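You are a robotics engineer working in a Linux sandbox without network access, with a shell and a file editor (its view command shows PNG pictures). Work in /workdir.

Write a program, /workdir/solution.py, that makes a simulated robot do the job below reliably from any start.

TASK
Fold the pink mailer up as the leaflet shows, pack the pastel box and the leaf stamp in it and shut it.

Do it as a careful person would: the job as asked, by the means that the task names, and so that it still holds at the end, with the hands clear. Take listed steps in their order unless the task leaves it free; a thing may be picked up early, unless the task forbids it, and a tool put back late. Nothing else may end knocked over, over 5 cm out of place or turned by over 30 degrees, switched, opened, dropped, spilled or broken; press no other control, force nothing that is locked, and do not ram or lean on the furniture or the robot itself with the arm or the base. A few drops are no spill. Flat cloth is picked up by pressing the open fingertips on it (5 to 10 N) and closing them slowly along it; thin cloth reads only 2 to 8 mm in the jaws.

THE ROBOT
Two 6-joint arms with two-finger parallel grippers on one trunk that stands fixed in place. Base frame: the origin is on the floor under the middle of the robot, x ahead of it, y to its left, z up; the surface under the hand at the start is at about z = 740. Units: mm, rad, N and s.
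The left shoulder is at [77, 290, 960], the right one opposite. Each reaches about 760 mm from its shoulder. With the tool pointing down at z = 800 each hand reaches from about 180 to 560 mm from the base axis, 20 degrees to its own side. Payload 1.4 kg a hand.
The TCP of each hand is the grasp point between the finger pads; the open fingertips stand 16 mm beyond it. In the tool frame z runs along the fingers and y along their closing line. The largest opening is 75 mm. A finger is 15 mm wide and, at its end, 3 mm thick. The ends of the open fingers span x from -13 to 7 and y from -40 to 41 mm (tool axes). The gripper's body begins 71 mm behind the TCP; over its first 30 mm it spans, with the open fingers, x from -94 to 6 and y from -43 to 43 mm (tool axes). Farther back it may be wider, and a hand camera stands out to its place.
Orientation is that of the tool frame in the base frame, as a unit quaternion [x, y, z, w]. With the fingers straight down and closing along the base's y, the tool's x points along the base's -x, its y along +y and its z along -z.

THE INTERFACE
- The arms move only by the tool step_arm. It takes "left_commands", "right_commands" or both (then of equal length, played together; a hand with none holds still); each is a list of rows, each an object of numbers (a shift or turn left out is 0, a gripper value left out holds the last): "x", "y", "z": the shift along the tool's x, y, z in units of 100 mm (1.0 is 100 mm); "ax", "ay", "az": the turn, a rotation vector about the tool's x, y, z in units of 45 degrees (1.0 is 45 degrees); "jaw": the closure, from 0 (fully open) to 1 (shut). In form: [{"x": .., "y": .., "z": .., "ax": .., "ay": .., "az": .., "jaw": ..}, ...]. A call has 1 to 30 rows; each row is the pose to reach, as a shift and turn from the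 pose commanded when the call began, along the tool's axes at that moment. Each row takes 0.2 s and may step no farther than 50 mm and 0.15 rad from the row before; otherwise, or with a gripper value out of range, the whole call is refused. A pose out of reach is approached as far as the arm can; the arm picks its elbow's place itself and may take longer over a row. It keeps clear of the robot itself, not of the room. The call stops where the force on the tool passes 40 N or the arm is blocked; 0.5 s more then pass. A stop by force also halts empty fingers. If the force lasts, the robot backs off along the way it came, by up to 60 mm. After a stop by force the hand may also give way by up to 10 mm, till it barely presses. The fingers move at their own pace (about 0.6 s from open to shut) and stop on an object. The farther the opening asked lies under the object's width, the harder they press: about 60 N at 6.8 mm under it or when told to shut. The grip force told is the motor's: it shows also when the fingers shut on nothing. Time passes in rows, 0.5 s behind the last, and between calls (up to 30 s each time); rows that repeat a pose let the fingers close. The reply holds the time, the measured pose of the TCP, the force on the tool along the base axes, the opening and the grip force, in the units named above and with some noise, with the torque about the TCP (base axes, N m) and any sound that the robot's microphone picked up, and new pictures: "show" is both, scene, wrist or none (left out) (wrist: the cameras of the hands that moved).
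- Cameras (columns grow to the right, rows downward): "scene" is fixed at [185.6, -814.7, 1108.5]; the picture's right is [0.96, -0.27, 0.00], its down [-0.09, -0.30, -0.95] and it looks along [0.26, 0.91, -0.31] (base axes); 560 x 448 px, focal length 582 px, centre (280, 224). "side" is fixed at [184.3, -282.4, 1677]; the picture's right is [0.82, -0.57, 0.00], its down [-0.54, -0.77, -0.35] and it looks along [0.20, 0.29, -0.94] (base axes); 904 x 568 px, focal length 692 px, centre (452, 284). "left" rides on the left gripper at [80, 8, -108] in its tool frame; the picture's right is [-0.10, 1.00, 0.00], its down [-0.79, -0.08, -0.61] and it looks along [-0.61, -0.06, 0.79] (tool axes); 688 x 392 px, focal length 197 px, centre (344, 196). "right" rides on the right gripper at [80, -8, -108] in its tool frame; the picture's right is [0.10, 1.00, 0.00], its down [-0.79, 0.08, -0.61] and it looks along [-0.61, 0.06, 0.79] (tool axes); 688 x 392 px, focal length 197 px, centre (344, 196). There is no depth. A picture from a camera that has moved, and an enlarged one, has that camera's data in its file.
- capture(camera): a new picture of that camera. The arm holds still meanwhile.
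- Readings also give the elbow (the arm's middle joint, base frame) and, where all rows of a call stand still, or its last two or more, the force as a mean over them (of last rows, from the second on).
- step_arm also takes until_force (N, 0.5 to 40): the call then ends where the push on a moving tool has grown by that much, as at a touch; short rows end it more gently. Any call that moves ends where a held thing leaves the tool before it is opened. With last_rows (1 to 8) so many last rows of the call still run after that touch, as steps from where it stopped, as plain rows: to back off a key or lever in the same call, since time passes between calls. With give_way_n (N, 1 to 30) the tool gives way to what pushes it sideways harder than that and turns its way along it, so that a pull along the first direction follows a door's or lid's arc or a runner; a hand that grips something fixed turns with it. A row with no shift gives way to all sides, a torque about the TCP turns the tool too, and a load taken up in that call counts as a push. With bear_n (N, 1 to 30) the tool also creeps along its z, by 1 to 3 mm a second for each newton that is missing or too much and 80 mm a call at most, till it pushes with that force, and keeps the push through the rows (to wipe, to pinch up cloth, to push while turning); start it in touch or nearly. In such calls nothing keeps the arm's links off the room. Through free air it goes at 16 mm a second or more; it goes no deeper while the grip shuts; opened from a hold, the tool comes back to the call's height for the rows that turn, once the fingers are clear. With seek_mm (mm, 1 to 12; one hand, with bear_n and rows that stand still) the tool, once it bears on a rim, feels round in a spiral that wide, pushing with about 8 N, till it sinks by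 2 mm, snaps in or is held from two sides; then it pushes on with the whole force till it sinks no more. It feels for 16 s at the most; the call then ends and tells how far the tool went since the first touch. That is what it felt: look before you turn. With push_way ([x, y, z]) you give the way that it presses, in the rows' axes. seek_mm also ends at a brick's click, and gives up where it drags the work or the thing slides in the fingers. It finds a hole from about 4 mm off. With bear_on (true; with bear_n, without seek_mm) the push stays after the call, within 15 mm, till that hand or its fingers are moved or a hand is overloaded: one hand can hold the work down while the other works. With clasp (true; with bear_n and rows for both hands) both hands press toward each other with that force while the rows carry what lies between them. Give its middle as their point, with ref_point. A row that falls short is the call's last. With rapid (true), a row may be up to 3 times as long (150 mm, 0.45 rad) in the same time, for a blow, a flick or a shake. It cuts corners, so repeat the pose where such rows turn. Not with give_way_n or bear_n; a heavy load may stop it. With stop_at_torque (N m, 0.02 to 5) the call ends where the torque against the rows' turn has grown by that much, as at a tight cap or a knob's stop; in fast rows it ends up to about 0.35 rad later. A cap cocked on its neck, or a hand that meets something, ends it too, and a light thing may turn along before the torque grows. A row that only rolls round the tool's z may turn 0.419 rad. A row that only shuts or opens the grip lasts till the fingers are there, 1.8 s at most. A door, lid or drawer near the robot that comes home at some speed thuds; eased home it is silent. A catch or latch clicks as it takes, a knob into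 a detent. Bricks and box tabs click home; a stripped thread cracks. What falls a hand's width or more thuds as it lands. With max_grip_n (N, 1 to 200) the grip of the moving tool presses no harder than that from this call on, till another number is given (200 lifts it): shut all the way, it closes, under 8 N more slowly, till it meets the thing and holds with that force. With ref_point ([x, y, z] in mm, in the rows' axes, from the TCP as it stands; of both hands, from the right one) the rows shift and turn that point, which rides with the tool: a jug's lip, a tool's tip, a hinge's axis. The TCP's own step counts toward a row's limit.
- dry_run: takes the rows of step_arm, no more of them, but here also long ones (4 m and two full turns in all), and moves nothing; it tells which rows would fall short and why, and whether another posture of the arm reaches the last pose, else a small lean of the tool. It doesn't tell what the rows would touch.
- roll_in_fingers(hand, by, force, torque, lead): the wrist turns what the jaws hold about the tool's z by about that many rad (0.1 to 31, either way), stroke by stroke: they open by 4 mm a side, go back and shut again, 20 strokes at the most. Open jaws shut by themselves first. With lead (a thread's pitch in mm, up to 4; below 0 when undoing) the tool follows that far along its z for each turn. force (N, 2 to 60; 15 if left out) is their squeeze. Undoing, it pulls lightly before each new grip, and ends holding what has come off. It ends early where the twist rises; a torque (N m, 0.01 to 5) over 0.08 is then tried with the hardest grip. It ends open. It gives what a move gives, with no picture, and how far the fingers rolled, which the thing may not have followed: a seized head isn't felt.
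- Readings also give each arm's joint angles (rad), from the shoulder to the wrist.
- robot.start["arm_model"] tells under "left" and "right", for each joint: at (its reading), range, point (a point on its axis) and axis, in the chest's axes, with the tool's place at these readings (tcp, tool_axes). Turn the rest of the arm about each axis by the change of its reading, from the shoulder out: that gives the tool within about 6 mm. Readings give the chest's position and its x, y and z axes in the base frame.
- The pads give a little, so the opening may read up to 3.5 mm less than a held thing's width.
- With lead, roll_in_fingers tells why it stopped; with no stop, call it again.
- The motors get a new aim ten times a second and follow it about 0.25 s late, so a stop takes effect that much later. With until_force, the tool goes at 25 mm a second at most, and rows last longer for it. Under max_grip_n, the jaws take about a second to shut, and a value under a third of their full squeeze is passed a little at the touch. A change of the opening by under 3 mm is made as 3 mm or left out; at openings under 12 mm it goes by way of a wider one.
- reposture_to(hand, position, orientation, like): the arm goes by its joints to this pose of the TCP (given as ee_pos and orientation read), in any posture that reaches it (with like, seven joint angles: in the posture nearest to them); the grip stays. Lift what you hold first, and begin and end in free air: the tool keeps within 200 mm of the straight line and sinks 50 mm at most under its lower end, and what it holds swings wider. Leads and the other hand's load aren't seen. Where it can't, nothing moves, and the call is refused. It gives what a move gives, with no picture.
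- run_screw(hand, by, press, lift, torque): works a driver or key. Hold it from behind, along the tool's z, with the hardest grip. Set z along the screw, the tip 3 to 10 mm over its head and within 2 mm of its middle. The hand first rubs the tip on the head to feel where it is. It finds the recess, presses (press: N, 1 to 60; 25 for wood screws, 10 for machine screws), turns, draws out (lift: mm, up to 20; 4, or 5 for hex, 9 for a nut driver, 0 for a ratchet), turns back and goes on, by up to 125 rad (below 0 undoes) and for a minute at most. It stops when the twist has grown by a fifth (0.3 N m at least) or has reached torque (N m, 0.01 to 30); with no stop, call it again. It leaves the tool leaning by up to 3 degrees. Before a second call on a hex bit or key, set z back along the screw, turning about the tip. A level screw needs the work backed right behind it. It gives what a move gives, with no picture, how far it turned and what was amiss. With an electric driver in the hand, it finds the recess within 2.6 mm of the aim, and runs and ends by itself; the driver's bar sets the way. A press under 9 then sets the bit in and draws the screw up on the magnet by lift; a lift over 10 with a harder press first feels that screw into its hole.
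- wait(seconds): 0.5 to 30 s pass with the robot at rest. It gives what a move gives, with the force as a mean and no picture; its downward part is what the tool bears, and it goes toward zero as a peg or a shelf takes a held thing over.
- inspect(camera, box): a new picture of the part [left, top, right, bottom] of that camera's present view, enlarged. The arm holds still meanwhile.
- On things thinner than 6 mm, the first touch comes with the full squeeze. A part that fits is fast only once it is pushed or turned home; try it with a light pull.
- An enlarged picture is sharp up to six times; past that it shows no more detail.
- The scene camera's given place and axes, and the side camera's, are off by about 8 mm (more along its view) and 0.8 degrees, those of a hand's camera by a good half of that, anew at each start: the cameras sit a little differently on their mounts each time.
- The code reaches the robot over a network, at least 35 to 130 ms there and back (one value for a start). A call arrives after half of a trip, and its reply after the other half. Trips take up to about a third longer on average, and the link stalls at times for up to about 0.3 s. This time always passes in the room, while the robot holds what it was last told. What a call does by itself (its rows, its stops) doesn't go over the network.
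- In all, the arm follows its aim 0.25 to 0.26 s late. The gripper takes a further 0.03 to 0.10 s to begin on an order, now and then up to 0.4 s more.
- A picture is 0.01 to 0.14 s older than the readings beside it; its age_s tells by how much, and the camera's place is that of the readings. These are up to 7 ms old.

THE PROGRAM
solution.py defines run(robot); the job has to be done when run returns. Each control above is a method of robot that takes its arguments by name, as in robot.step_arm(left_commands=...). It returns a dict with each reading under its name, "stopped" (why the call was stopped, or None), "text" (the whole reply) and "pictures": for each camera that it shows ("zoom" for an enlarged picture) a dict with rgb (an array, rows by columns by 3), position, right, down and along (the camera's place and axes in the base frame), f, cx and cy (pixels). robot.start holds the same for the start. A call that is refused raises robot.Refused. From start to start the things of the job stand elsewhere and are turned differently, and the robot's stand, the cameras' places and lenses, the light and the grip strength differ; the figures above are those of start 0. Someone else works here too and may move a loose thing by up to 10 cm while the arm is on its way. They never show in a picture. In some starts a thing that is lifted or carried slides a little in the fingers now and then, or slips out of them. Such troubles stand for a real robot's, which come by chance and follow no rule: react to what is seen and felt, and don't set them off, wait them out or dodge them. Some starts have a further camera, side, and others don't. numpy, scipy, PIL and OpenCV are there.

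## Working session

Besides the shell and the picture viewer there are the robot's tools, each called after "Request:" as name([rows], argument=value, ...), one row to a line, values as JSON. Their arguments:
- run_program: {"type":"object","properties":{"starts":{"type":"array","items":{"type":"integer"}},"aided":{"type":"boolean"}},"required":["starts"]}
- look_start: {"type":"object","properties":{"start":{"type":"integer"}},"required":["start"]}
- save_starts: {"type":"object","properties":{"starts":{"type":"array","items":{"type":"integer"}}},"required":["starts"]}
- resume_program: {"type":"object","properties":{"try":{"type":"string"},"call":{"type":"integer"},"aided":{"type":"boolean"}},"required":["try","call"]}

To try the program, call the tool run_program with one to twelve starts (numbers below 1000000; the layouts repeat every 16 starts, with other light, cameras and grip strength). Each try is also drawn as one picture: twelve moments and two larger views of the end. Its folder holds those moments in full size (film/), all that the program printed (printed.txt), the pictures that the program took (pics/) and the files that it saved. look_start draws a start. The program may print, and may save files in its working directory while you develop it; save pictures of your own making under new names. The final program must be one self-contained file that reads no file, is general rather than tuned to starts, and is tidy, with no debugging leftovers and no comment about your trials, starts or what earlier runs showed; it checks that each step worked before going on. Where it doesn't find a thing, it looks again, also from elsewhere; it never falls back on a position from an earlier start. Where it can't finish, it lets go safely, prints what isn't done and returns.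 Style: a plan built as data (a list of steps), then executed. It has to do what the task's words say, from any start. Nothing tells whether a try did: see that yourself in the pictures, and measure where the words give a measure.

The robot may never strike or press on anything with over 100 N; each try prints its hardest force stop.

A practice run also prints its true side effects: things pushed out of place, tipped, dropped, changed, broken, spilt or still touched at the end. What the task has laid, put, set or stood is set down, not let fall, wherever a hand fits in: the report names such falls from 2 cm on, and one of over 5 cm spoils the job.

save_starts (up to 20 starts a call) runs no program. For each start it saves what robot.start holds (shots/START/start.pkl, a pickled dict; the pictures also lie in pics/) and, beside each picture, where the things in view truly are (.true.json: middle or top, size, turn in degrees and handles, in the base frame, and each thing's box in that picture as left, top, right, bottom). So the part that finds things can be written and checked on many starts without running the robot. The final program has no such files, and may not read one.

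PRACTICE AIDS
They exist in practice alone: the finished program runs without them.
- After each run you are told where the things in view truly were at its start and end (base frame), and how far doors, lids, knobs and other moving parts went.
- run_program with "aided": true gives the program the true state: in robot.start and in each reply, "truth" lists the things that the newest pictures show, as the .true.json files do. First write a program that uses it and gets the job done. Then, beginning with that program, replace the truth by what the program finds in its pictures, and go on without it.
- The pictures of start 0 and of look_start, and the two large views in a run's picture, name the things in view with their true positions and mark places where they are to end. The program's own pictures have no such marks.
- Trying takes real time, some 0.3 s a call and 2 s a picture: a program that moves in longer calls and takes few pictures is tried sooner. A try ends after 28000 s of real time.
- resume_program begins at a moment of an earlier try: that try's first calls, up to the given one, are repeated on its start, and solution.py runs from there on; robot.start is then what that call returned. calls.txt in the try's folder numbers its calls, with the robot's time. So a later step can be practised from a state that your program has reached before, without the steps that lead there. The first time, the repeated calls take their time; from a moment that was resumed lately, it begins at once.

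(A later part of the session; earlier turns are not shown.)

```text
truly, at the end (base frame, mm): pink mailer middle [363.0, -4.0, 741.0], turned -90.0 degrees; pastel box middle [362.0, 8.0, 752.0], turned -89.0 degrees; pink mailer inside top [367.0, -4.0, 743.0], turned -90.0 degrees; leaf stamp middle [358.0, -10.0, 770.0], turned 90.0 degrees; pink mailer right wall top middle [363.0, -89.0, 802.0], turned to 93.6 degrees (shut 90.0, open 0.0); pink mailer left wall top middle [363.0, 81.0, 802.0], turned to 92.6 degrees (shut 90.0, open 0.0); pink mailer left outer wall middle [363.0, 85.0, 772.0], turned to 89.6 degrees (shut 90.0, open 0.0); pink mailer right outer wall middle [363.0, -92.0, 772.0], turned to 89.6 degrees (shut 90.0, open 0.0); pink mailer right front ear middle [333.0, -89.0, 771.0], turned to 89.4 degrees (shut 90.0, open 0.0); pink mailer left front ear middle [333.0, 81.0, 771.0], turned to 89.4 degrees (shut 90.0, open 0.0); pink mailer left inner wall middle [363.0, 78.0, 773.0], turned to 86.7 degrees (shut 90.0, open 0.0); pink mailer right inner wall middle [363.0, -85.0, 772.0], turned to 85.7 degrees (shut 90.0, open 0.0); pink mailer right lid wing middle [364.0, -79.0, 779.0], turned to 95.0 degrees (shut 90.0, open 0.0); pink mailer left lid wing middle [364.0, 71.0, 779.0], turned to 95.5 degrees (shut 90.0, open 0.0); pink mailer left back ear middle [391.0, 81.0, 770.0], turned to 89.5 degrees (shut 90.0, open 0.0); pink mailer right back ear middle [391.0, -89.0, 770.0], turned to 89.5 degrees (shut 90.0, open 0.0)
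truly, parts that move: pink mailer right front ear turns from 90 (shut) to 0 (open) degrees: -0 at the start, -28.1 to 153.9 on the way, 89.4 at the end; pink mailer left inner wall turns from 90 (shut) to 0 (open) degrees: -0 at the start, -0 to 109.4 on the way, 86.7 at the end; pink mailer right inner wall turns from 90 (shut) to 0 (open) degrees: -0 at the start, -0.1 to 110.3 on the way, 85.7 at the end; pink mailer left wall top turns from 90 (shut) to 0 (open) degrees: -0 at the start, -0 to 98.3 on the way, 92.6 at the end; pink mailer right wall top turns from 90 (shut) to 0 (open) degrees: -0 at the start, -0 to 99.4 on the way, 93.6 at the end; pink mailer front wall turns from 90 (shut) to 0 (open) degrees: 0 at the start, 0 to 148.7 on the way, 89.2 at the end; pink mailer right outer wall turns from 90 (shut) to 0 (open) degrees: -0 at the start, -0.2 to 90.4 on the way, 89.6 at the end; pink mailer left outer wall turns from 90 (shut) to 0 (open) degrees: -0 at the start, -0.2 to 90.4 on the way, 89.6 at the end
pack the pastel box: injected

start 51: the program ran to its end; ended at 1329 s after 552 calls; force stops 0; side effects: leaf stamp was let fall 4 cm into its place; picture: runs/080_start51/film.png
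truly, at the start (base frame, mm): pink mailer middle [375.0, -65.0, 741.0], turned -95.0 degrees; pastel box middle [371.0, 290.0, 749.0], turned -29.0 degrees; pink mailer inside top [379.0, -66.0, 743.0], turned -95.0 degrees; leaf stamp middle [412.0, -328.0, 749.0], turned -77.0 degrees; pink mailer left front ear middle [303.0, 48.0, 741.0], turned to -0.0 degrees (shut 90.0, open 0.0); pink mailer right front ear middle [286.0, -166.0, 741.0], turned to -0.0 degrees (shut 90.0, open 0.0); pink mailer left outer wall middle [384.0, 53.0, 741.0], turned to -0.0 degrees (shut 90.0, open 0.0); pink mailer front wall middle [293.0, -59.0, 741.0], turned to 0.0 degrees (shut 90.0, open 0.0); pink mailer left wall top middle [387.0, 87.0, 741.0], turned to -0.0 degrees (shut 90.0, open 0.0); pink mailer right outer wall middle [365.0, -184.0, 741.0], turned to -0.0 degrees (shut 90.0, open 0.0); pink mailer left inner wall middle [389.0, 120.0, 741.0], turned to -0.0 degrees (shut 90.0, open 0.0); pink mailer right wall top middle [363.0, -218.0, 741.0], turned to -0.0 degrees (shut 90.0, open 0.0); pink mailer right inner wall middle [360.0, -251.0, 741.0], turned to -0.0 degrees (shut 90.0, open 0.0); pink mailer right back ear middle [447.0, -179.0, 741.0], turned to 0.0 degrees (shut 90.0, open 0.0); pink mailer back wall middle [457.0, -72.0, 741.0], turned to -0.0 degrees (shut 90.0, open 0.0); pink mailer left back ear middle [463.0, 35.0, 741.0], turned to 0.0 degrees (shut 90.0, open 0.0)
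truly, at the end (base frame, mm): pink mailer middle [366.0, 0.0, 741.0], turned -89.0 degrees; pastel box middle [362.0, 9.0, 752.0], turned -89.0 degrees; pink mailer inside top [370.0, 0.0, 743.0], turned -89.0 degrees; leaf stamp middle [365.0, -7.0, 770.0], turned -90.0 degrees; pink mailer left wall top middle [365.0, 85.0, 802.0], turned to 93.9 degrees (shut 90.0, open 0.0); pink mailer right wall top middle [367.0, -86.0, 802.0], turned to 94.2 degrees (shut 90.0, open 0.0); pink mailer left outer wall middle [365.0, 88.0, 772.0], turned to 89.6 degrees (shut 90.0, open 0.0); pink mailer right outer wall middle [367.0, -89.0, 772.0], turned to 89.6 degrees (shut 90.0, open 0.0); pink mailer left front ear middle [336.0, 84.0, 771.0], turned to 89.4 degrees (shut 90.0, open 0.0); pink mailer right front ear middle [337.0, -86.0, 771.0], turned to 89.4 degrees (shut 90.0, open 0.0); pink mailer left inner wall middle [365.0, 81.0, 772.0], turned to 85.5 degrees (shut 90.0, open 0.0); pink mailer left lid wing middle [366.0, 75.0, 778.0], turned to 94.8 degrees (shut 90.0, open 0.0); pink mailer right inner wall middle [367.0, -82.0, 772.0], turned to 85.1 degrees (shut 90.0, open 0.0); pink mailer right lid wing middle [368.0, -76.0, 778.0], turned to 92.5 degrees (shut 90.0, open 0.0); pink mailer left back ear middle [393.0, 85.0, 770.0], turned to 89.5 degrees (shut 90.0, open 0.0); pink mailer right back ear middle [395.0, -85.0, 770.0], turned to 89.5 degrees (shut 90.0, open 0.0)
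truly, parts that move: pink mailer left front ear turns from 90 (shut) to 0 (open) degrees: -0 at the start, -28 to 157.9 on the way, 89.4 at the end; pink mailer right front ear turns from 90 (shut) to 0 (open) degrees: -0 at the start, -28 to 156.4 on the way, 89.4 at the end; pink mailer left outer wall turns from 90 (shut) to 0 (open) degrees: -0 at the start, -0.2 to 90.4 on the way, 89.6 at the end; pink mailer front wall turns from 90 (shut) to 0 (open) degrees: 0 at the start, 0 to 148.7 on the way, 89.2 at the end; pink mailer left wall top turns from 90 (shut) to 0 (open) degrees: -0 at the start, -0 to 98.8 on the way, 93.9 at the end; pink mailer right outer wall turns from 90 (shut) to 0 (open) degrees: -0 at the start, -0.2 to 90.4 on the way, 89.6 at the end; pink mailer left inner wall turns from 90 (shut) to 0 (open) degrees: -0 at the start, -0.1 to 108.9 on the way, 85.5 at the end; pink mailer right wall top turns from 90 (shut) to 0 (open) degrees: -0 at the start, -0 to 99.4 on the way, 94.2 at the end
fold the right wing: injected
pack the leaf stamp: injected

start 36: the program ran to its end; ended at 1287 s after 534 calls; force stops 0; side effects: none; picture: runs/080_start36/film.png
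truly, at the start (base frame, mm): pink mailer middle [253.0, -47.0, 741.0], turned -113.0 degrees; pastel box middle [300.0, 261.0, 749.0], turned -157.0 degrees; pink mailer inside top [257.0, -49.0, 743.0], turned -113.0 degrees; leaf stamp middle [315.0, -364.0, 749.0], turned 52.0 degrees; pink mailer left outer wall middle [300.0, 62.0, 741.0], turned to -0.0 degrees (shut 90.0, open 0.0); pink mailer left wall top middle [313.0, 93.0, 741.0], turned to -0.0 degrees (shut 90.0, open 0.0); pink mailer right lid wing middle [363.0, -202.0, 741.0], turned to 0.0 degrees (shut 90.0, open 0.0); pink mailer left front ear middle [221.0, 83.0, 741.0], turned to -0.0 degrees (shut 90.0, open 0.0); pink mailer right back ear middle [285.0, -178.0, 741.0], turned to 0.0 degrees (shut 90.0, open 0.0); pink mailer left inner wall middle [326.0, 124.0, 741.0], turned to -0.0 degrees (shut 90.0, open 0.0); pink mailer left back ear middle [369.0, 20.0, 741.0], turned to 0.0 degrees (shut 90.0, open 0.0); pink mailer front wall middle [178.0, -15.0, 741.0], turned to 0.0 degrees (shut 90.0, open 0.0); pink mailer lid middle [402.0, -111.0, 741.0], turned to -0.0 degrees (shut 90.0, open 0.0); pink mailer right outer wall middle [206.0, -157.0, 741.0], turned to -0.0 degrees (shut 90.0, open 0.0); pink mailer right wall top middle [193.0, -188.0, 741.0], turned to -0.0 degrees (shut 90.0, open 0.0); pink mailer back wall middle [329.0, -79.0, 741.0], turned to -0.0 degrees (shut 90.0, open 0.0)
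truly, at the end (base frame, mm): pink mailer middle [371.0, -11.0, 741.0], turned -90.0 degrees; pastel box middle [370.0, -2.0, 752.0], turned 90.0 degrees; pink mailer inside top [375.0, -11.0, 743.0], turned -90.0 degrees; leaf stamp middle [368.0, -20.0, 770.0], turned 90.0 degrees; pink mailer right wall top middle [371.0, -97.0, 802.0], turned to 93.5 degrees (shut 90.0, open 0.0); pink mailer left wall top middle [372.0, 74.0, 802.0], turned to 93.1 degrees (shut 90.0, open 0.0); pink mailer right outer wall middle [371.0, -100.0, 772.0], turned to 89.6 degrees (shut 90.0, open 0.0); pink mailer left outer wall middle [372.0, 77.0, 772.0], turned to 89.6 degrees (shut 90.0, open 0.0); pink mailer left front ear middle [343.0, 74.0, 771.0], turned to 89.4 degrees (shut 90.0, open 0.0); pink mailer right inner wall middle [371.0, -93.0, 772.0], turned to 85.8 degrees (shut 90.0, open 0.0); pink mailer right lid wing middle [372.0, -87.0, 778.0], turned to 92.8 degrees (shut 90.0, open 0.0); pink mailer left lid wing middle [373.0, 66.0, 778.0], turned to 89.6 degrees (shut 90.0, open 0.0); pink mailer left inner wall middle [372.0, 70.0, 772.0], turned to 86.2 degrees (shut 90.0, open 0.0); pink mailer right back ear middle [399.0, -97.0, 770.0], turned to 89.5 degrees (shut 90.0, open 0.0); pink mailer left back ear middle [400.0, 74.0, 770.0], turned to 89.5 degrees (shut 90.0, open 0.0); pink mailer lid middle [372.0, -11.0, 801.0], turned to 90.8 degrees (shut 90.0, open 0.0)
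truly, parts that move: pink mailer left outer wall turns from 90 (shut) to 0 (open) degrees: -0 at the start, -0.2 to 90.4 on the way, 89.6 at the end; pink mailer left wall top turns from 90 (shut) to 0 (open) degrees: -0 at the start, -0 to 99.2 on the way, 93.1 at the end; pink mailer right lid wing turns from 90 (shut) to 0 (open) degrees: 0 at the start, 0 to 164.7 on the way, 92.8 at the end; pink mailer left front ear turns from 90 (shut) to 0 (open) degrees: -0 at the start, -31.8 to 157.8 on the way, 89.4 at the end; pink mailer right back ear turns from 90 (shut) to 0 (open) degrees: 0 at the start, -28.2 to 155 on the way, 89.5 at the end; pink mailer left inner wall turns from 90 (shut) to 0 (open) degrees: -0 at the start, -0 to 110.5 on the way, 86.2 at the end; pink mailer left back ear turns from 90 (shut) to 0 (open) degrees: 0 at the start, -28.2 to 152.4 on the way, 89.5 at the end; pink mailer front wall turns from 90 (shut) to 0 (open) degrees: 0 at the start, 0 to 149.6 on the way, 89.2 at the end

start 53: the program ran to its end; ended at 1004 s after 427 calls; force stops 0; side effects: swap box left side is still touched; swap box left roll is still touched; swap box left inner is still touched; picture: runs/080_start53/film.png
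truly, at the start (base frame, mm): pink mailer middle [475.0, 0.0, 741.0], turned -54.0 degrees; pastel box middle [535.0, 397.0, 749.0], turned -69.0 degrees; pink mailer inside top [478.0, 2.0, 743.0], turned -54.0 degrees; leaf stamp middle [515.0, -195.0, 749.0], turned -39.0 degrees; pink mailer left inner wall middle [365.0, 150.0, 741.0], turned to -0.0 degrees (shut 90.0, open 0.0); pink mailer left wall top middle [384.0, 123.0, 741.0], turned to -0.0 degrees (shut 90.0, open 0.0); pink mailer left outer wall middle [404.0, 96.0, 741.0], turned to -0.0 degrees (shut 90.0, open 0.0); pink mailer left back ear middle [476.0, 134.0, 741.0], turned to 0.0 degrees (shut 90.0, open 0.0); pink mailer left front ear middle [346.0, 39.0, 741.0], turned to -0.0 degrees (shut 90.0, open 0.0); pink mailer left lid wing middle [547.0, 176.0, 741.0], turned to 0.0 degrees (shut 90.0, open 0.0); yellow t-shirt middle [572.0, -473.0, 762.0], its own corners (two of the hem, then the upper outer ends) [[521.0, -480.0, 745.0], [540.0, -471.0, 742.0], [610.0, -530.0, 741.0], [488.0, -395.0, 741.0]], the middle of its top edge [620.0, -429.0, 742.0], 22% lying open; pink mailer back wall middle [541.0, 49.0, 741.0], turned to -0.0 degrees (shut 90.0, open 0.0); pink mailer front wall middle [409.0, -49.0, 741.0], turned to 0.0 degrees (shut 90.0, open 0.0); pink mailer lid middle [606.0, 96.0, 741.0], turned to -0.0 degrees (shut 90.0, open 0.0); pink mailer tuck flap middle [667.0, 142.0, 741.0], turned to -0.0 degrees (shut 90.0, open 0.0); pink mailer right back ear middle [603.0, -39.0, 741.0], turned to 0.0 degrees (shut 90.0, open 0.0)
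truly, at the end (base frame, mm): pink mailer middle [401.0, 117.0, 806.0], turned -98.0 degrees; pastel box middle [535.0, 397.0, 749.0], turned -69.0 degrees; pink mailer inside top [405.0, 116.0, 806.0], turned -98.0 degrees; leaf stamp middle [424.0, -370.0, 749.0], turned 1.0 degrees; pink mailer left front ear middle [382.0, 189.0, 875.0], turned to 83.7 degrees (shut 90.0, open 0.0); pink mailer left outer wall middle [420.0, 217.0, 859.0], turned to 34.7 degrees (shut 90.0, open 0.0); pink mailer left inner wall middle [431.0, 212.0, 905.0], turned to 84.5 degrees (shut 90.0, open 0.0); pink mailer left wall top middle [428.0, 236.0, 886.0], turned to 7.5 degrees (shut 90.0, open 0.0); pink mailer left back ear middle [457.0, 184.0, 856.0], turned to 85.8 degrees (shut 90.0, open 0.0); pink mailer front wall middle [348.0, 110.0, 847.0], turned to 72.0 degrees (shut 90.0, open 0.0); pink mailer left lid wing middle [518.0, 168.0, 915.0], turned to 0.8 degrees (shut 90.0, open 0.0); pink mailer back wall middle [466.0, 104.0, 818.0], turned to 72.8 degrees (shut 90.0, open 0.0); pink mailer lid middle [505.0, 75.0, 882.0], turned to 0.2 degrees (shut 90.0, open 0.0); pink mailer right inner wall middle [380.0, -61.0, 757.0], turned to 1.6 degrees (shut 90.0, open 0.0); pink mailer right front ear middle [357.0, 20.0, 816.0], turned to 68.4 degrees (shut 90.0, open 0.0); pink mailer right back ear middle [435.0, 16.0, 796.0], turned to 67.4 degrees (shut 90.0, open 0.0)
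truly, parts that move: pink mailer left inner wall turns from 90 (shut) to 0 (open) degrees: -0 at the start, -0.1 to 85.1 on the way, 84.5 at the end; pink mailer left wall top turns from 90 (shut) to 0 (open) degrees: -0 at the start, -1.7 to 111 on the way, 7.5 at the end; pink mailer left outer wall turns from 90 (shut) to 0 (open) degrees: -0 at the start, -0.2 to 90.3 on the way, 34.7 at the end; pink mailer left back ear turns from 90 (shut) to 0 (open) degrees: 0 at the start, -26.4 to 154.3 on the way, 85.8 at the end; pink mailer left front ear turns from 90 (shut) to 0 (open) degrees: -0 at the start, -32.2 to 157.5 on the way, 83.7 at the end; pink mailer left lid wing turns from 90 (shut) to 0 (open) degrees: 0 at the start, 0 to 3.9 on the way, 0.8 at the end; pink mailer back wall turns from 90 (shut) to 0 (open) degrees: -0 at the start, -0.3 to 147.5 on the way, 72.8 at the end; pink mailer front wall turns from 90 (shut) to 0 (open) degrees: 0 at the start, 0 to 149.8 on the way, 72 at the end
roll the left side wall over its ears: injected
roll the left side wall over its ears: the side wall has sprung back
draw the mailer to its workplace: the front wall is not in the fingers
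roll the left side wall over its ears: stopped in row 8 (right hand): the arm was blocked; the commanded pose is now the measured one

start 55: the program ran to its end; ended at 1326 s after 557 calls; force stops 1, the hardest at 40 N; side effects: none; picture: runs/080_start55/film.png
truly, at the start (base frame, mm): pink mailer middle [358.0, -120.0, 741.0], turned -117.0 degrees; pastel box middle [412.0, 232.0, 749.0], turned 66.0 degrees; pink mailer inside top [362.0, -122.0, 743.0], turned -117.0 degrees; leaf stamp middle [380.0, -402.0, 749.0], turned -27.0 degrees; pink mailer left front ear middle [336.0, 13.0, 741.0], turned to -0.0 degrees (shut 90.0, open 0.0); yellow t-shirt middle [422.0, -623.0, 762.0], its own corners (two of the hem, then the upper outer ends) [[371.0, -630.0, 745.0], [390.0, -621.0, 742.0], [460.0, -680.0, 741.0], [338.0, -545.0, 741.0]], the middle of its top edge [470.0, -579.0, 742.0], 22% lying open; pink mailer front wall middle [286.0, -82.0, 741.0], turned to 0.0 degrees (shut 90.0, open 0.0); pink mailer left outer wall middle [413.0, -14.0, 741.0], turned to -0.0 degrees (shut 90.0, open 0.0); pink mailer left wall top middle [428.0, 16.0, 741.0], turned to -0.0 degrees (shut 90.0, open 0.0); pink mailer left inner wall middle [444.0, 45.0, 741.0], turned to -0.0 degrees (shut 90.0, open 0.0); pink mailer left back ear middle [479.0, -62.0, 741.0], turned to 0.0 degrees (shut 90.0, open 0.0); pink mailer right front ear middle [237.0, -178.0, 741.0], turned to -0.0 degrees (shut 90.0, open 0.0); pink mailer back wall middle [431.0, -158.0, 741.0], turned to -0.0 degrees (shut 90.0, open 0.0); pink mailer right outer wall middle [303.0, -225.0, 741.0], turned to -0.0 degrees (shut 90.0, open 0.0); pink mailer right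 inner wall middle [272.0, -285.0, 741.0], turned to -0.0 degrees (shut 90.0, open 0.0); pink mailer right wall top middle [288.0, -255.0, 741.0], turned to -0.0 degrees (shut 90.0, open 0.0)
truly, at the end (base frame, mm): pink mailer middle [368.0, -6.0, 741.0], turned -90.0 degrees; pastel box middle [364.0, 7.0, 752.0], turned 89.0 degrees; pink mailer inside top [372.0, -6.0, 743.0], turned -90.0 degrees; leaf stamp middle [364.0, -16.0, 770.0], turned 90.0 degrees; pink mailer left wall top middle [368.0, 79.0, 802.0], turned to 94.2 degrees (shut 90.0, open 0.0); pink mailer right wall top middle [368.0, -91.0, 802.0], turned to 93.1 degrees (shut 90.0, open 0.0); pink mailer left outer wall middle [368.0, 82.0, 772.0], turned to 89.6 degrees (shut 90.0, open 0.0); pink mailer left front ear middle [339.0, 79.0, 771.0], turned to 89.4 degrees (shut 90.0, open 0.0); pink mailer right outer wall middle [368.0, -95.0, 772.0], turned to 89.6 degrees (shut 90.0, open 0.0); pink mailer right front ear middle [339.0, -91.0, 771.0], turned to 89.4 degrees (shut 90.0, open 0.0); pink mailer left lid wing middle [369.0, 70.0, 779.0], turned to 93.1 degrees (shut 90.0, open 0.0); pink mailer left inner wall middle [368.0, 75.0, 772.0], turned to 85.1 degrees (shut 90.0, open 0.0); pink mailer right lid wing middle [369.0, -83.0, 779.0], turned to 90.0 degrees (shut 90.0, open 0.0); pink mailer right inner wall middle [368.0, -87.0, 772.0], turned to 86.2 degrees (shut 90.0, open 0.0); pink mailer left back ear middle [397.0, 79.0, 770.0], turned to 89.5 degrees (shut 90.0, open 0.0); pink mailer right back ear middle [396.0, -91.0, 770.0], turned to 89.5 degrees (shut 90.0, open 0.0)
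truly, parts that move: pink mailer left front ear turns from 90 (shut) to 0 (open) degrees: -0 at the start, -27.8 to 156.4 on the way, 89.4 at the end; pink mailer front wall turns from 90 (shut) to 0 (open) degrees: 0 at the start, 0 to 148.6 on the way, 89.2 at the end; pink mailer left outer wall turns from 90 (shut) to 0 (open) degrees: -0 at the start, -0.2 to 90.5 on the way, 89.6 at the end; pink mailer left wall top turns from 90 (shut) to 0 (open) degrees: -0 at the start, -0 to 99.3 on the way, 94.2 at the end; pink mailer left inner wall turns from 90 (shut) to 0 (open) degrees: -0 at the start, -0.1 to 109.9 on the way, 85.1 at the end; pink mailer left back ear turns from 90 (shut) to 0 (open) degrees: 0 at the start, -28.4 to 154.2 on the way, 89.5 at the end; pink mailer right front ear turns from 90 (shut) to 0 (open) degrees: -0 at the start, -27.8 to 155.5 on the way, 89.4 at the end; pink mailer back wall turns from 90 (shut) to 0 (open) degrees: -0 at the start, -0.1 to 148.5 on the way, 91.2 at the end
roll the left side wall over its ears: injected

start 56: the program ran to its end; ended at 1364 s after 568 calls; force stops 0; side effects: none; picture: runs/080_start56/film.png
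truly, at the start (base frame, mm): pink mailer middle [404.0, -44.0, 741.0], turned -95.0 degrees; pastel box middle [470.0, 231.0, 749.0], turned 173.0 degrees; pink mailer inside top [408.0, -45.0, 743.0], turned -95.0 degrees; leaf stamp middle [451.0, -342.0, 749.0], turned 173.0 degrees; pink mailer right inner wall middle [389.0, -229.0, 741.0], turned to -0.0 degrees (shut 90.0, open 0.0); pink mailer right wall top middle [392.0, -197.0, 741.0], turned to -0.0 degrees (shut 90.0, open 0.0); pink mailer right front ear middle [315.0, -145.0, 741.0], turned to -0.0 degrees (shut 90.0, open 0.0); pink mailer right outer wall middle [395.0, -163.0, 741.0], turned to -0.0 degrees (shut 90.0, open 0.0); pink mailer right back ear middle [476.0, -158.0, 741.0], turned to 0.0 degrees (shut 90.0, open 0.0); pink mailer front wall middle [323.0, -38.0, 741.0], turned to 0.0 degrees (shut 90.0, open 0.0); pink mailer back wall middle [486.0, -51.0, 741.0], turned to -0.0 degrees (shut 90.0, open 0.0); pink mailer right lid wing middle [558.0, -157.0, 741.0], turned to 0.0 degrees (shut 90.0, open 0.0); pink mailer lid middle [566.0, -58.0, 741.0], turned to -0.0 degrees (shut 90.0, open 0.0); pink mailer left front ear middle [333.0, 69.0, 741.0], turned to -0.0 degrees (shut 90.0, open 0.0); pink mailer left outer wall middle [414.0, 74.0, 741.0], turned to -0.0 degrees (shut 90.0, open 0.0); pink mailer left back ear middle [493.0, 56.0, 741.0], turned to 0.0 degrees (shut 90.0, open 0.0)
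truly, at the end (base frame, mm): pink mailer middle [362.0, -28.0, 741.0], turned -96.0 degrees; pastel box middle [360.0, -19.0, 752.0], turned 87.0 degrees; pink mailer inside top [366.0, -29.0, 743.0], turned -96.0 degrees; leaf stamp middle [355.0, -40.0, 770.0], turned -92.0 degrees; pink mailer right wall top middle [354.0, -113.0, 802.0], turned to 91.6 degrees (shut 90.0, open 0.0); pink mailer left wall top middle [371.0, 56.0, 802.0], turned to 94.7 degrees (shut 90.0, open 0.0); pink mailer right outer wall middle [354.0, -116.0, 772.0], turned to 89.5 degrees (shut 90.0, open 0.0); pink mailer left front ear middle [341.0, 59.0, 771.0], turned to 89.4 degrees (shut 90.0, open 0.0); pink mailer right front ear middle [325.0, -110.0, 771.0], turned to 89.4 degrees (shut 90.0, open 0.0); pink mailer left outer wall middle [371.0, 60.0, 772.0], turned to 89.6 degrees (shut 90.0, open 0.0); pink mailer right inner wall middle [354.0, -109.0, 773.0], turned to 87.7 degrees (shut 90.0, open 0.0); pink mailer right lid wing middle [356.0, -104.0, 778.0], turned to 91.7 degrees (shut 90.0, open 0.0); pink mailer right back ear middle [382.0, -116.0, 770.0], turned to 89.5 degrees (shut 90.0, open 0.0); pink mailer left inner wall middle [370.0, 53.0, 772.0], turned to 84.6 degrees (shut 90.0, open 0.0); pink mailer left lid wing middle [371.0, 47.0, 778.0], turned to 93.8 degrees (shut 90.0, open 0.0); pink mailer left back ear middle [399.0, 54.0, 770.0], turned to 89.5 degrees (shut 90.0, open 0.0)
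truly, parts that move: pink mailer right inner wall turns from 90 (shut) to 0 (open) degrees: -0 at the start, -0.1 to 110.4 on the way, 87.7 at the end; pink mailer right wall top turns from 90 (shut) to 0 (open) degrees: -0 at the start, -0 to 99.4 on the way, 91.6 at the end; pink mailer right front ear turns from 90 (shut) to 0 (open) degrees: -0 at the start, -28 to 157 on the way, 89.4 at the end; pink mailer right outer wall turns from 90 (shut) to 0 (open) degrees: -0 at the start, -0.2 to 90.4 on the way, 89.5 at the end; pink mailer right back ear turns from 90 (shut) to 0 (open) degrees: 0 at the start, -28.4 to 154.7 on the way, 89.5 at the end; pink mailer front wall turns from 90 (shut) to 0 (open) degrees: 0 at the start, 0 to 148.7 on the way, 89.2 at the end; pink mailer back wall turns from 90 (shut) to 0 (open) degrees: -0 at the start, -0.1 to 148.5 on the way, 91.2 at the end; pink mailer right lid wing turns from 90 (shut) to 0 (open) degrees: 0 at the start, 0 to 164.1 on the way, 91.7 at the end
make room: injected
shut the lid: injected

start 57: the program ran to its end; ended at 1025 s after 433 calls; force stops 0; side effects: swap box right side is still touched; swap box right roll is still touched; swap box right inner is still touched; picture: runs/080_start57/film.png
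truly, at the start (base frame, mm): pink mailer middle [373.0, 29.0, 741.0], turned -110.0 degrees; pastel box middle [479.0, 321.0, 749.0], turned -139.0 degrees; pink mailer inside top [377.0, 28.0, 743.0], turned -110.0 degrees; leaf stamp middle [497.0, -303.0, 749.0], turned 50.0 degrees; pink mailer right wall top middle [320.0, -114.0, 741.0], turned to -0.0 degrees (shut 90.0, open 0.0); pink mailer right outer wall middle [332.0, -83.0, 741.0], turned to -0.0 degrees (shut 90.0, open 0.0); pink mailer right inner wall middle [308.0, -145.0, 741.0], turned to -0.0 degrees (shut 90.0, open 0.0); pink mailer right front ear middle [260.0, -44.0, 741.0], turned to -0.0 degrees (shut 90.0, open 0.0); pink mailer right back ear middle [411.0, -100.0, 741.0], turned to 0.0 degrees (shut 90.0, open 0.0); pink mailer left front ear middle [335.0, 158.0, 741.0], turned to -0.0 degrees (shut 90.0, open 0.0); pink mailer left wall top middle [426.0, 172.0, 741.0], turned to -0.0 degrees (shut 90.0, open 0.0); pink mailer left outer wall middle [415.0, 141.0, 741.0], turned to -0.0 degrees (shut 90.0, open 0.0); pink mailer left inner wall middle [438.0, 203.0, 741.0], turned to -0.0 degrees (shut 90.0, open 0.0); pink mailer front wall middle [297.0, 58.0, 741.0], turned to 0.0 degrees (shut 90.0, open 0.0); pink mailer back wall middle [450.0, 0.0, 741.0], turned to -0.0 degrees (shut 90.0, open 0.0); pink mailer right lid wing middle [491.0, -121.0, 741.0], turned to 0.0 degrees (shut 90.0, open 0.0)
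truly, at the end (base frame, mm): pink mailer middle [377.0, -108.0, 797.0], turned -81.0 degrees; pastel box middle [476.0, 380.0, 749.0], turned -178.0 degrees; pink mailer inside top [381.0, -107.0, 798.0], turned -81.0 degrees; leaf stamp middle [497.0, -303.0, 749.0], turned 50.0 degrees; pink mailer right outer wall middle [393.0, -204.0, 864.0], turned to 8.9 degrees (shut 90.0, open 0.0); pink mailer right front ear middle [362.0, -164.0, 872.0], turned to 88.8 degrees (shut 90.0, open 0.0); pink mailer right inner wall middle [401.0, -207.0, 909.0], turned to 77.5 degrees (shut 90.0, open 0.0); pink mailer right wall top middle [398.0, -229.0, 887.0], turned to 20.8 degrees (shut 90.0, open 0.0); pink mailer right back ear middle [421.0, -162.0, 863.0], turned to 86.5 degrees (shut 90.0, open 0.0); pink mailer right lid wing middle [458.0, -128.0, 933.0], turned to -0.5 degrees (shut 90.0, open 0.0); pink mailer front wall middle [329.0, -94.0, 831.0], turned to 88.6 degrees (shut 90.0, open 0.0); pink mailer back wall middle [432.0, -89.0, 814.0], turned to 88.4 degrees (shut 90.0, open 0.0); pink mailer lid middle [445.0, -45.0, 879.0], turned to -1.3 degrees (shut 90.0, open 0.0); pink mailer left lid wing middle [432.0, 38.0, 826.0], turned to 0.4 degrees (shut 90.0, open 0.0); pink mailer left inner wall middle [370.0, -23.0, 779.0], turned to 86.9 degrees (shut 90.0, open 0.0); pink mailer left front ear middle [341.0, -22.0, 781.0], turned to 89.4 degrees (shut 90.0, open 0.0)
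truly, parts that move: pink mailer right wall top turns from 90 (shut) to 0 (open) degrees: -0 at the start, -1.6 to 106.7 on the way, 20.8 at the end; pink mailer right outer wall turns from 90 (shut) to 0 (open) degrees: -0 at the start, -14.3 to 90.4 on the way, 8.9 at the end; pink mailer right inner wall turns from 90 (shut) to 0 (open) degrees: -0 at the start, -0.1 to 81.7 on the way, 77.5 at the end; pink mailer right front ear turns from 90 (shut) to 0 (open) degrees: -0 at the start, -26.3 to 158.1 on the way, 88.8 at the end; pink mailer right back ear turns from 90 (shut) to 0 (open) degrees: 0 at the start, -29.2 to 155.6 on the way, 86.5 at the end; pink mailer left front ear turns from 90 (shut) to 0 (open) degrees: -0 at the start, -26.3 to 158.2 on the way, 89.4 at the end; pink mailer left wall top turns from 90 (shut) to 0 (open) degrees: -0 at the start, -0 to 99.2 on the way, 92.4 at the end; pink mailer left outer wall turns from 90 (shut) to 0 (open) degrees: -0 at the start, -0.2 to 90.4 on the way, 89.5 at the end
roll the right side wall over its ears: injected
roll the right side wall over its ears: the side wall has sprung back
roll the right side wall over its ears: stopped in row 8 (left hand): the arm was blocked; the commanded pose is now the measured one

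start 60: the program ran to its end; ended at 1399 s after 566 calls; force stops 0; side effects: none; picture: runs/080_start60/film.png
truly, at the start (base frame, mm): pink mailer middle [442.0, 13.0, 741.0], turned -60.0 degrees; pastel box middle [514.0, 311.0, 749.0], turned -84.0 degrees; pink mailer inside top [445.0, 15.0, 743.0], turned -60.0 degrees; leaf stamp middle [540.0, -353.0, 749.0], turned 123.0 degrees; pink mailer left inner wall middle [348.0, 173.0, 741.0], turned to -0.0 degrees (shut 90.0, open 0.0); pink mailer left wall top middle [365.0, 145.0, 741.0], turned to -0.0 degrees (shut 90.0, open 0.0); pink mailer left outer wall middle [382.0, 116.0, 741.0], turned to -0.0 degrees (shut 90.0, open 0.0); pink mailer left back ear middle [457.0, 146.0, 741.0], turned to 0.0 degrees (shut 90.0, open 0.0); pink mailer left front ear middle [318.0, 65.0, 741.0], turned to -0.0 degrees (shut 90.0, open 0.0); pink mailer left lid wing middle [532.0, 181.0, 741.0], turned to 0.0 degrees (shut 90.0, open 0.0); pink mailer back wall middle [513.0, 54.0, 741.0], turned to -0.0 degrees (shut 90.0, open 0.0); pink mailer front wall middle [371.0, -28.0, 741.0], turned to 0.0 degrees (shut 90.0, open 0.0); pink mailer lid middle [582.0, 95.0, 741.0], turned to -0.0 degrees (shut 90.0, open 0.0); yellow t-shirt middle [522.0, -573.0, 762.0], its own corners (two of the hem, then the upper outer ends) [[471.0, -580.0, 745.0], [490.0, -571.0, 742.0], [560.0, -630.0, 741.0], [438.0, -495.0, 741.0]], the middle of its top edge [570.0, -529.0, 742.0], 22% lying open; pink mailer tuck flap middle [648.0, 134.0, 741.0], turned to -0.0 degrees (shut 90.0, open 0.0); pink mailer right back ear middle [566.0, -39.0, 741.0], turned to 0.0 degrees (shut 90.0, open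 0.0)
truly, at the end (base frame, mm): pink mailer middle [366.0, -4.0, 741.0], turned -88.0 degrees; pastel box middle [364.0, 7.0, 752.0], turned -87.0 degrees; pink mailer inside top [370.0, -4.0, 743.0], turned -88.0 degrees; leaf stamp middle [364.0, -13.0, 770.0], turned -86.0 degrees; pink mailer right wall top middle [369.0, -89.0, 802.0], turned to 92.7 degrees (shut 90.0, open 0.0); pink mailer left wall top middle [363.0, 81.0, 802.0], turned to 94.1 degrees (shut 90.0, open 0.0); pink mailer right front ear middle [339.0, -90.0, 771.0], turned to 89.4 degrees (shut 90.0, open 0.0); pink mailer right outer wall middle [369.0, -92.0, 772.0], turned to 89.6 degrees (shut 90.0, open 0.0); pink mailer left outer wall middle [362.0, 85.0, 772.0], turned to 89.6 degrees (shut 90.0, open 0.0); pink mailer left front ear middle [333.0, 80.0, 771.0], turned to 89.4 degrees (shut 90.0, open 0.0); pink mailer right inner wall middle [369.0, -85.0, 773.0], turned to 86.6 degrees (shut 90.0, open 0.0); pink mailer left inner wall middle [363.0, 78.0, 772.0], turned to 85.2 degrees (shut 90.0, open 0.0); pink mailer right lid wing middle [369.0, -78.0, 779.0], turned to 95.5 degrees (shut 90.0, open 0.0); pink mailer left lid wing middle [364.0, 71.0, 779.0], turned to 95.0 degrees (shut 90.0, open 0.0); pink mailer left back ear middle [391.0, 82.0, 770.0], turned to 89.5 degrees (shut 90.0, open 0.0); pink mailer right back ear middle [397.0, -88.0, 770.0], turned to 89.5 degrees (shut 90.0, open 0.0)
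truly, parts that move: pink mailer left inner wall turns from 90 (shut) to 0 (open) degrees: -0 at the start, -0 to 104.7 on the way, 85.2 at the end; pink mailer left wall top turns from 90 (shut) to 0 (open) degrees: -0 at the start, -0 to 99.2 on the way, 94.1 at the end; pink mailer left outer wall turns from 90 (shut) to 0 (open) degrees: -0 at the start, -0.2 to 90.4 on the way, 89.6 at the end; pink mailer left back ear turns from 90 (shut) to 0 (open) degrees: 0 at the start, -27.8 to 154 on the way, 89.5 at the end; pink mailer left front ear turns from 90 (shut) to 0 (open) degrees: -0 at the start, -29.1 to 158.9 on the way, 89.4 at the end; pink mailer left lid wing turns from 90 (shut) to 0 (open) degrees: 0 at the start, 0 to 169.1 on the way, 95 at the end; pink mailer back wall turns from 90 (shut) to 0 (open) degrees: -0 at the start, -0.1 to 147.9 on the way, 91.2 at the end; pink mailer front wall turns from 90 (shut) to 0 (open) degrees: 0 at the start, 0 to 149 on the way, 89.2 at the end
pack the leaf stamp: injected
pack the leaf stamp: stopped in row 4 (right hand): the held thing left the tool; the commanded pose is now the measured one
shut the lid: injected

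start 62: the program ran to its end; ended at 588 s after 285 calls; force stops 0; side effects: none; picture: runs/080_start62/film.png
truly, at the start (base frame, mm): pink mailer middle [316.0, 75.0, 741.0], turned -101.0 degrees; pastel box middle [353.0, 379.0, 749.0], turned 86.0 degrees; pink mailer inside top [320.0, 74.0, 743.0], turned -101.0 degrees; leaf stamp middle [362.0, -282.0, 749.0], turned -84.0 degrees; pink mailer right wall top middle [286.0, -75.0, 741.0], turned to -0.0 degrees (shut 90.0, open 0.0); pink mailer right outer wall middle [293.0, -42.0, 741.0], turned to -0.0 degrees (shut 90.0, open 0.0); pink mailer right inner wall middle [279.0, -107.0, 741.0], turned to -0.0 degrees (shut 90.0, open 0.0); pink mailer right front ear middle [216.0, -14.0, 741.0], turned to -0.0 degrees (shut 90.0, open 0.0); pink mailer right back ear middle [374.0, -46.0, 741.0], turned to 0.0 degrees (shut 90.0, open 0.0); pink mailer front wall middle [236.0, 91.0, 741.0], turned to 0.0 degrees (shut 90.0, open 0.0); pink mailer left front ear middle [258.0, 196.0, 741.0], turned to -0.0 degrees (shut 90.0, open 0.0); pink mailer back wall middle [397.0, 59.0, 741.0], turned to -0.0 degrees (shut 90.0, open 0.0); pink mailer left outer wall middle [340.0, 192.0, 741.0], turned to -0.0 degrees (shut 90.0, open 0.0); pink mailer left wall top middle [346.0, 225.0, 741.0], turned to -0.0 degrees (shut 90.0, open 0.0); pink mailer right lid wing middle [456.0, -55.0, 741.0], turned to 0.0 degrees (shut 90.0, open 0.0); pink mailer left inner wall middle [353.0, 257.0, 741.0], turned to -0.0 degrees (shut 90.0, open 0.0)
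truly, at the end (base frame, mm): pink mailer middle [330.0, 2.0, 780.0], turned -94.0 degrees; pastel box middle [353.0, 379.0, 749.0], turned 86.0 degrees; leaf stamp middle [369.0, -361.0, 749.0], turned -90.0 degrees; pink mailer right inner wall middle [318.0, -184.0, 782.0], turned to 0.0 degrees (shut 90.0, open 0.0); pink mailer left front ear middle [306.0, 111.0, 848.0], turned to 1.4 degrees (shut 90.0, open 0.0); pink mailer left inner wall middle [344.0, 187.0, 781.0], turned to -0.0 degrees (shut 90.0, open 0.0); pink mailer right front ear middle [290.0, -103.0, 848.0], turned to 1.2 degrees (shut 90.0, open 0.0); pink mailer right wall top middle [319.0, -151.0, 781.0], turned to 0.2 degrees (shut 90.0, open 0.0); pink mailer left wall top middle [341.0, 154.0, 781.0], turned to 0.9 degrees (shut 90.0, open 0.0); pink mailer right outer wall middle [321.0, -117.0, 781.0], turned to 1.2 degrees (shut 90.0, open 0.0); pink mailer left outer wall middle [339.0, 120.0, 781.0], turned to 0.6 degrees (shut 90.0, open 0.0); pink mailer right back ear middle [385.0, -110.0, 742.0], turned to 0.5 degrees (shut 90.0, open 0.0); pink mailer left back ear middle [401.0, 104.0, 742.0], turned to 1.2 degrees (shut 90.0, open 0.0); pink mailer front wall middle [297.0, 4.0, 849.0], turned to 44.8 degrees (shut 90.0, open 0.0); pink mailer right lid wing middle [467.0, -108.0, 742.0], turned to 0.5 degrees (shut 90.0, open 0.0); pink mailer left lid wing middle [482.0, 90.0, 742.0], turned to 1.2 degrees (shut 90.0, open 0.0)
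truly, parts that move: pink mailer right wall top turns from 90 (shut) to 0 (open) degrees: -0 at the start, -0 to 0.3 on the way, 0.2 at the end; pink mailer right outer wall turns from 90 (shut) to 0 (open) degrees: -0 at the start, -0.1 to 1.9 on the way, 1.2 at the end; pink mailer right inner wall turns from 90 (shut) to 0 (open) degrees: -0 at the start, -0 to 0.1 on the way, 0 at the end; pink mailer right front ear turns from 90 (shut) to 0 (open) degrees: -0 at the start, -0 to 1.5 on the way, 1.2 at the end; pink mailer right back ear turns from 90 (shut) to 0 (open) degrees: 0 at the start, 0 to 0.5 on the way, 0.5 at the end; pink mailer front wall turns from 90 (shut) to 0 (open) degrees: 0 at the start, 0 to 126.6 on the way, 44.8 at the end; pink mailer left front ear turns from 90 (shut) to 0 (open) degrees: -0 at the start, -3.5 to 1.4 on the way, 1.4 at the end; pink mailer back wall turns from 90 (shut) to 0 (open) degrees: -0 at the start, -0.2 to 90.9 on the way, 48 at the end
raise the back wall: injected

start 63: the program ran to its end; ended at 919 s after 411 calls; force stops 1, the hardest at 40 N; side effects: swap box left side is still touched; swap box left roll is still touched; swap box left inner is still touched; picture: runs/080_start63/film.png
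truly, at the start (base frame, mm): pink mailer middle [387.0, -31.0, 741.0], turned -69.0 degrees; pastel box middle [442.0, 305.0, 749.0], turned -114.0 degrees; pink mailer inside top [391.0, -30.0, 743.0], turned -69.0 degrees; leaf stamp middle [400.0, -322.0, 749.0], turned -44.0 degrees; pink mailer left inner wall middle [320.0, 142.0, 741.0], turned to -0.0 degrees (shut 90.0, open 0.0); pink mailer left wall top middle [332.0, 111.0, 741.0], turned to -0.0 degrees (shut 90.0, open 0.0); pink mailer left outer wall middle [344.0, 80.0, 741.0], turned to -0.0 degrees (shut 90.0, open 0.0); pink mailer left front ear middle [273.0, 40.0, 741.0], turned to -0.0 degrees (shut 90.0, open 0.0); pink mailer left back ear middle [424.0, 98.0, 741.0], turned to 0.0 degrees (shut 90.0, open 0.0); pink mailer front wall middle [311.0, -61.0, 741.0], turned to 0.0 degrees (shut 90.0, open 0.0); pink mailer right front ear middle [351.0, -161.0, 741.0], turned to -0.0 degrees (shut 90.0, open 0.0); pink mailer left lid wing middle [503.0, 120.0, 741.0], turned to 0.0 degrees (shut 90.0, open 0.0); pink mailer back wall middle [464.0, -2.0, 741.0], turned to -0.0 degrees (shut 90.0, open 0.0); pink mailer right outer wall middle [430.0, -142.0, 741.0], turned to -0.0 degrees (shut 90.0, open 0.0); pink mailer right wall top middle [442.0, -174.0, 741.0], turned to -0.0 degrees (shut 90.0, open 0.0); pink mailer right inner wall middle [454.0, -205.0, 741.0], turned to -0.0 degrees (shut 90.0, open 0.0)
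truly, at the end (base frame, mm): pink mailer middle [385.0, 133.0, 802.0], turned -90.0 degrees; pastel box middle [503.0, 311.0, 749.0], turned -88.0 degrees; pink mailer inside top [389.0, 132.0, 803.0], turned -90.0 degrees; leaf stamp middle [398.0, -360.0, 749.0], turned 1.0 degrees; pink mailer left front ear middle [353.0, 210.0, 863.0], turned to 73.1 degrees (shut 90.0, open 0.0); pink mailer left inner wall middle [391.0, 226.0, 893.0], turned to 101.6 degrees (shut 90.0, open 0.0); pink mailer left outer wall middle [387.0, 234.0, 853.0], turned to 39.4 degrees (shut 90.0, open 0.0); pink mailer left wall top middle [389.0, 253.0, 881.0], turned to 4.2 degrees (shut 90.0, open 0.0); pink mailer left back ear middle [420.0, 208.0, 854.0], turned to 83.6 degrees (shut 90.0, open 0.0); pink mailer left lid wing middle [458.0, 197.0, 930.0], turned to 1.2 degrees (shut 90.0, open 0.0); pink mailer front wall middle [331.0, 123.0, 835.0], turned to 79.6 degrees (shut 90.0, open 0.0); pink mailer back wall middle [442.0, 125.0, 826.0], turned to 83.9 degrees (shut 90.0, open 0.0); pink mailer lid middle [458.0, 102.0, 901.0], turned to 0.2 degrees (shut 90.0, open 0.0); pink mailer right front ear middle [353.0, 40.0, 811.0], turned to 87.1 degrees (shut 90.0, open 0.0); pink mailer right inner wall middle [384.0, -46.0, 752.0], turned to 0.7 degrees (shut 90.0, open 0.0); pink mailer tuck flap middle [473.0, 80.0, 973.0], turned to 0.0 degrees (shut 90.0, open 0.0)
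truly, parts that move: pink mailer left inner wall turns from 90 (shut) to 0 (open) degrees: -0 at the start, -0.1 to 107.6 on the way, 101.6 at the end; pink mailer left wall top turns from 90 (shut) to 0 (open) degrees: -0 at the start, -7 to 99.2 on the way, 4.2 at the end; pink mailer left outer wall turns from 90 (shut) to 0 (open) degrees: -0 at the start, -0.2 to 90.4 on the way, 39.4 at the end; pink mailer left front ear turns from 90 (shut) to 0 (open) degrees: -0 at the start, -27.3 to 156.2 on the way, 73.1 at the end; pink mailer left back ear turns from 90 (shut) to 0 (open) degrees: 0 at the start, -28.9 to 150.7 on the way, 83.6 at the end; pink mailer front wall turns from 90 (shut) to 0 (open) degrees: 0 at the start, 0 to 148 on the way, 79.6 at the end; pink mailer right front ear turns from 90 (shut) to 0 (open) degrees: -0 at the start, -27.3 to 157.1 on the way, 87.1 at the end; pink mailer left lid wing turns from 90 (shut) to 0 (open) degrees: 0 at the start, 0 to 2.7 on the way, 1.2 at the end
roll the left side wall over its ears: injected
roll the left side wall over its ears: stopped in row 7 (left hand): the force on the tool passed its limit at 40 N (the readings are from after the stop); the commanded pose is now the measured one
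```

```bash
cd /workdir; sed -n '/STEP 15 pack/,/STEP 16/p' runs/080_start60/log.txt | grep -vE 'LOOK|packed|hold_rim|let_go' | cut -c1-150 | head -40
```

```text
[427]1490s STEP 15 pack the leaf stamp
[428]   hover_over 5  | R 171,-359,73 m 1,-2,3 f 0,0,-1 w75.0
[429] FIND leaf stamp 550,-353,122 err [10.  -0.2] -1.0
[432]   carry 4  | R 170,-361,36 m 0,0,1 f 0,0,-1 w75.0
[437]   carry 6  | R 169,-362,11 m -1,-1,1 f 0,0,0 w57.1
[438]   carry 9 L537,-354,749,121,0 | R 169,-362,10 m -1,-1,0 f 0,0,0 w43.4
[439]   carry 18 L532,-353,753,121,1 | R 165,-362,14 m -5,-1,-6 f 0,0,1 w43.4
[440]   carry 18 L321,-204,763,90,1 | R -46,-201,23 m -1,-1,1 f 0,0,-1 w43.4
[441]   carry 18 L324,-203,833,91,1 | R -45,-200,91 m 0,0,1 f 0,0,-1 w43.4
[443] DROPPED L325,-202,749,91,0
[444] DROPPED 
[444] INJECTED (15, 'carry', 6, 'drop', 1)
[444] TROUBLE injected
[456] FIND in leaf stamp None
[458]1570s STEP 15 pack the leaf stamp
[459]   hover_over 5  | R 168,-362,71 m 0,-1,1 f 0,0,0 w75.0
[460] FIND leaf stamp None
[462]   search_for 3  | L -20,407,162 m 1,0,2 f 0,0,0 | R -42,-413,162 m 1,0,2 f 0,0,-2
[465] FIND leaf stamp 336,-203,90 err [10.7 -0.8] -0.8
[468]   hover_over 5  | R -42,-206,69 m -1,-1,-1 f 0,0,0 w75.0
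[469] FIND leaf stamp 335,-198,92 err [10.5  4. ] 1.3
[472]   carry 4  | R -42,-201,34 m -1,0,-1 f 0,0,1 w75.0
[477]   carry 6  | R -42,-201,9 m 0,-1,-1 f 0,0,0 w57.1
[478]   carry 9  | R -43,-200,7 m -1,0,-3 f 0,0,2 w43.4
[479]   carry 18 L328,-201,764,92,0 | R -41,-200,21 m 0,0,1 f 0,0,-2 w43.4
[480]   carry 18 L322,-200,766,91,0 | R -46,-199,23 m -1,1,1 f 0,0,-1 w43.4
[481] TEXT stopped in row 4 (right hand): the held thing left the tool; the commanded pose is now the measured one
[481]   carry 18 L328,-197,749,104,0 | R -43,-198,82 m 2,2,-8 f -1,-1,8 w7.6
[481] TROUBLE stopped in row 4 (right hand): the held thing left the tool; the commanded pose is now the measured one
[493] FIND in leaf stamp None
[495]1651s STEP 15 pack the leaf stamp
[496]   hover_over 5  | R -43,-201,69 m 0,0,-1 f 0,0,0 w75.0
[497] FIND leaf stamp 338,-193,102 err [9.6 3.5] -2.1
[500]   carry 4  | R -41,-197,34 m 0,-1,-1 f 0,0,1 w75.0
[505]   carry 6  | R -40,-197,9 m 0,-1,-1 f 0,0,1 w57.1
[506]   carry 9 L326,-197,749,103,0 | R -42,-197,7 m -2,-1,-3 f 0,0,2 w43.4
[507]   carry 18 L331,-196,764,103,1 | R -40,-196,21 m 1,0,1 f 0,0,-1 w43.4
[508]   carry 18 L325,-201,766,92,1 | R -44,-200,23 m 1,0,1 f 0,0,-1 w43.4
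[509]   carry 18 L326,-200,835,92,1 | R -45,-200,91 m 0,0,1 f 0,0,-1 w43.4
[510]   carry 18 L324,-15,831,92,0 | R -40,-16,89 m 0,-1,-1 f 0,0,0 w43.4
```

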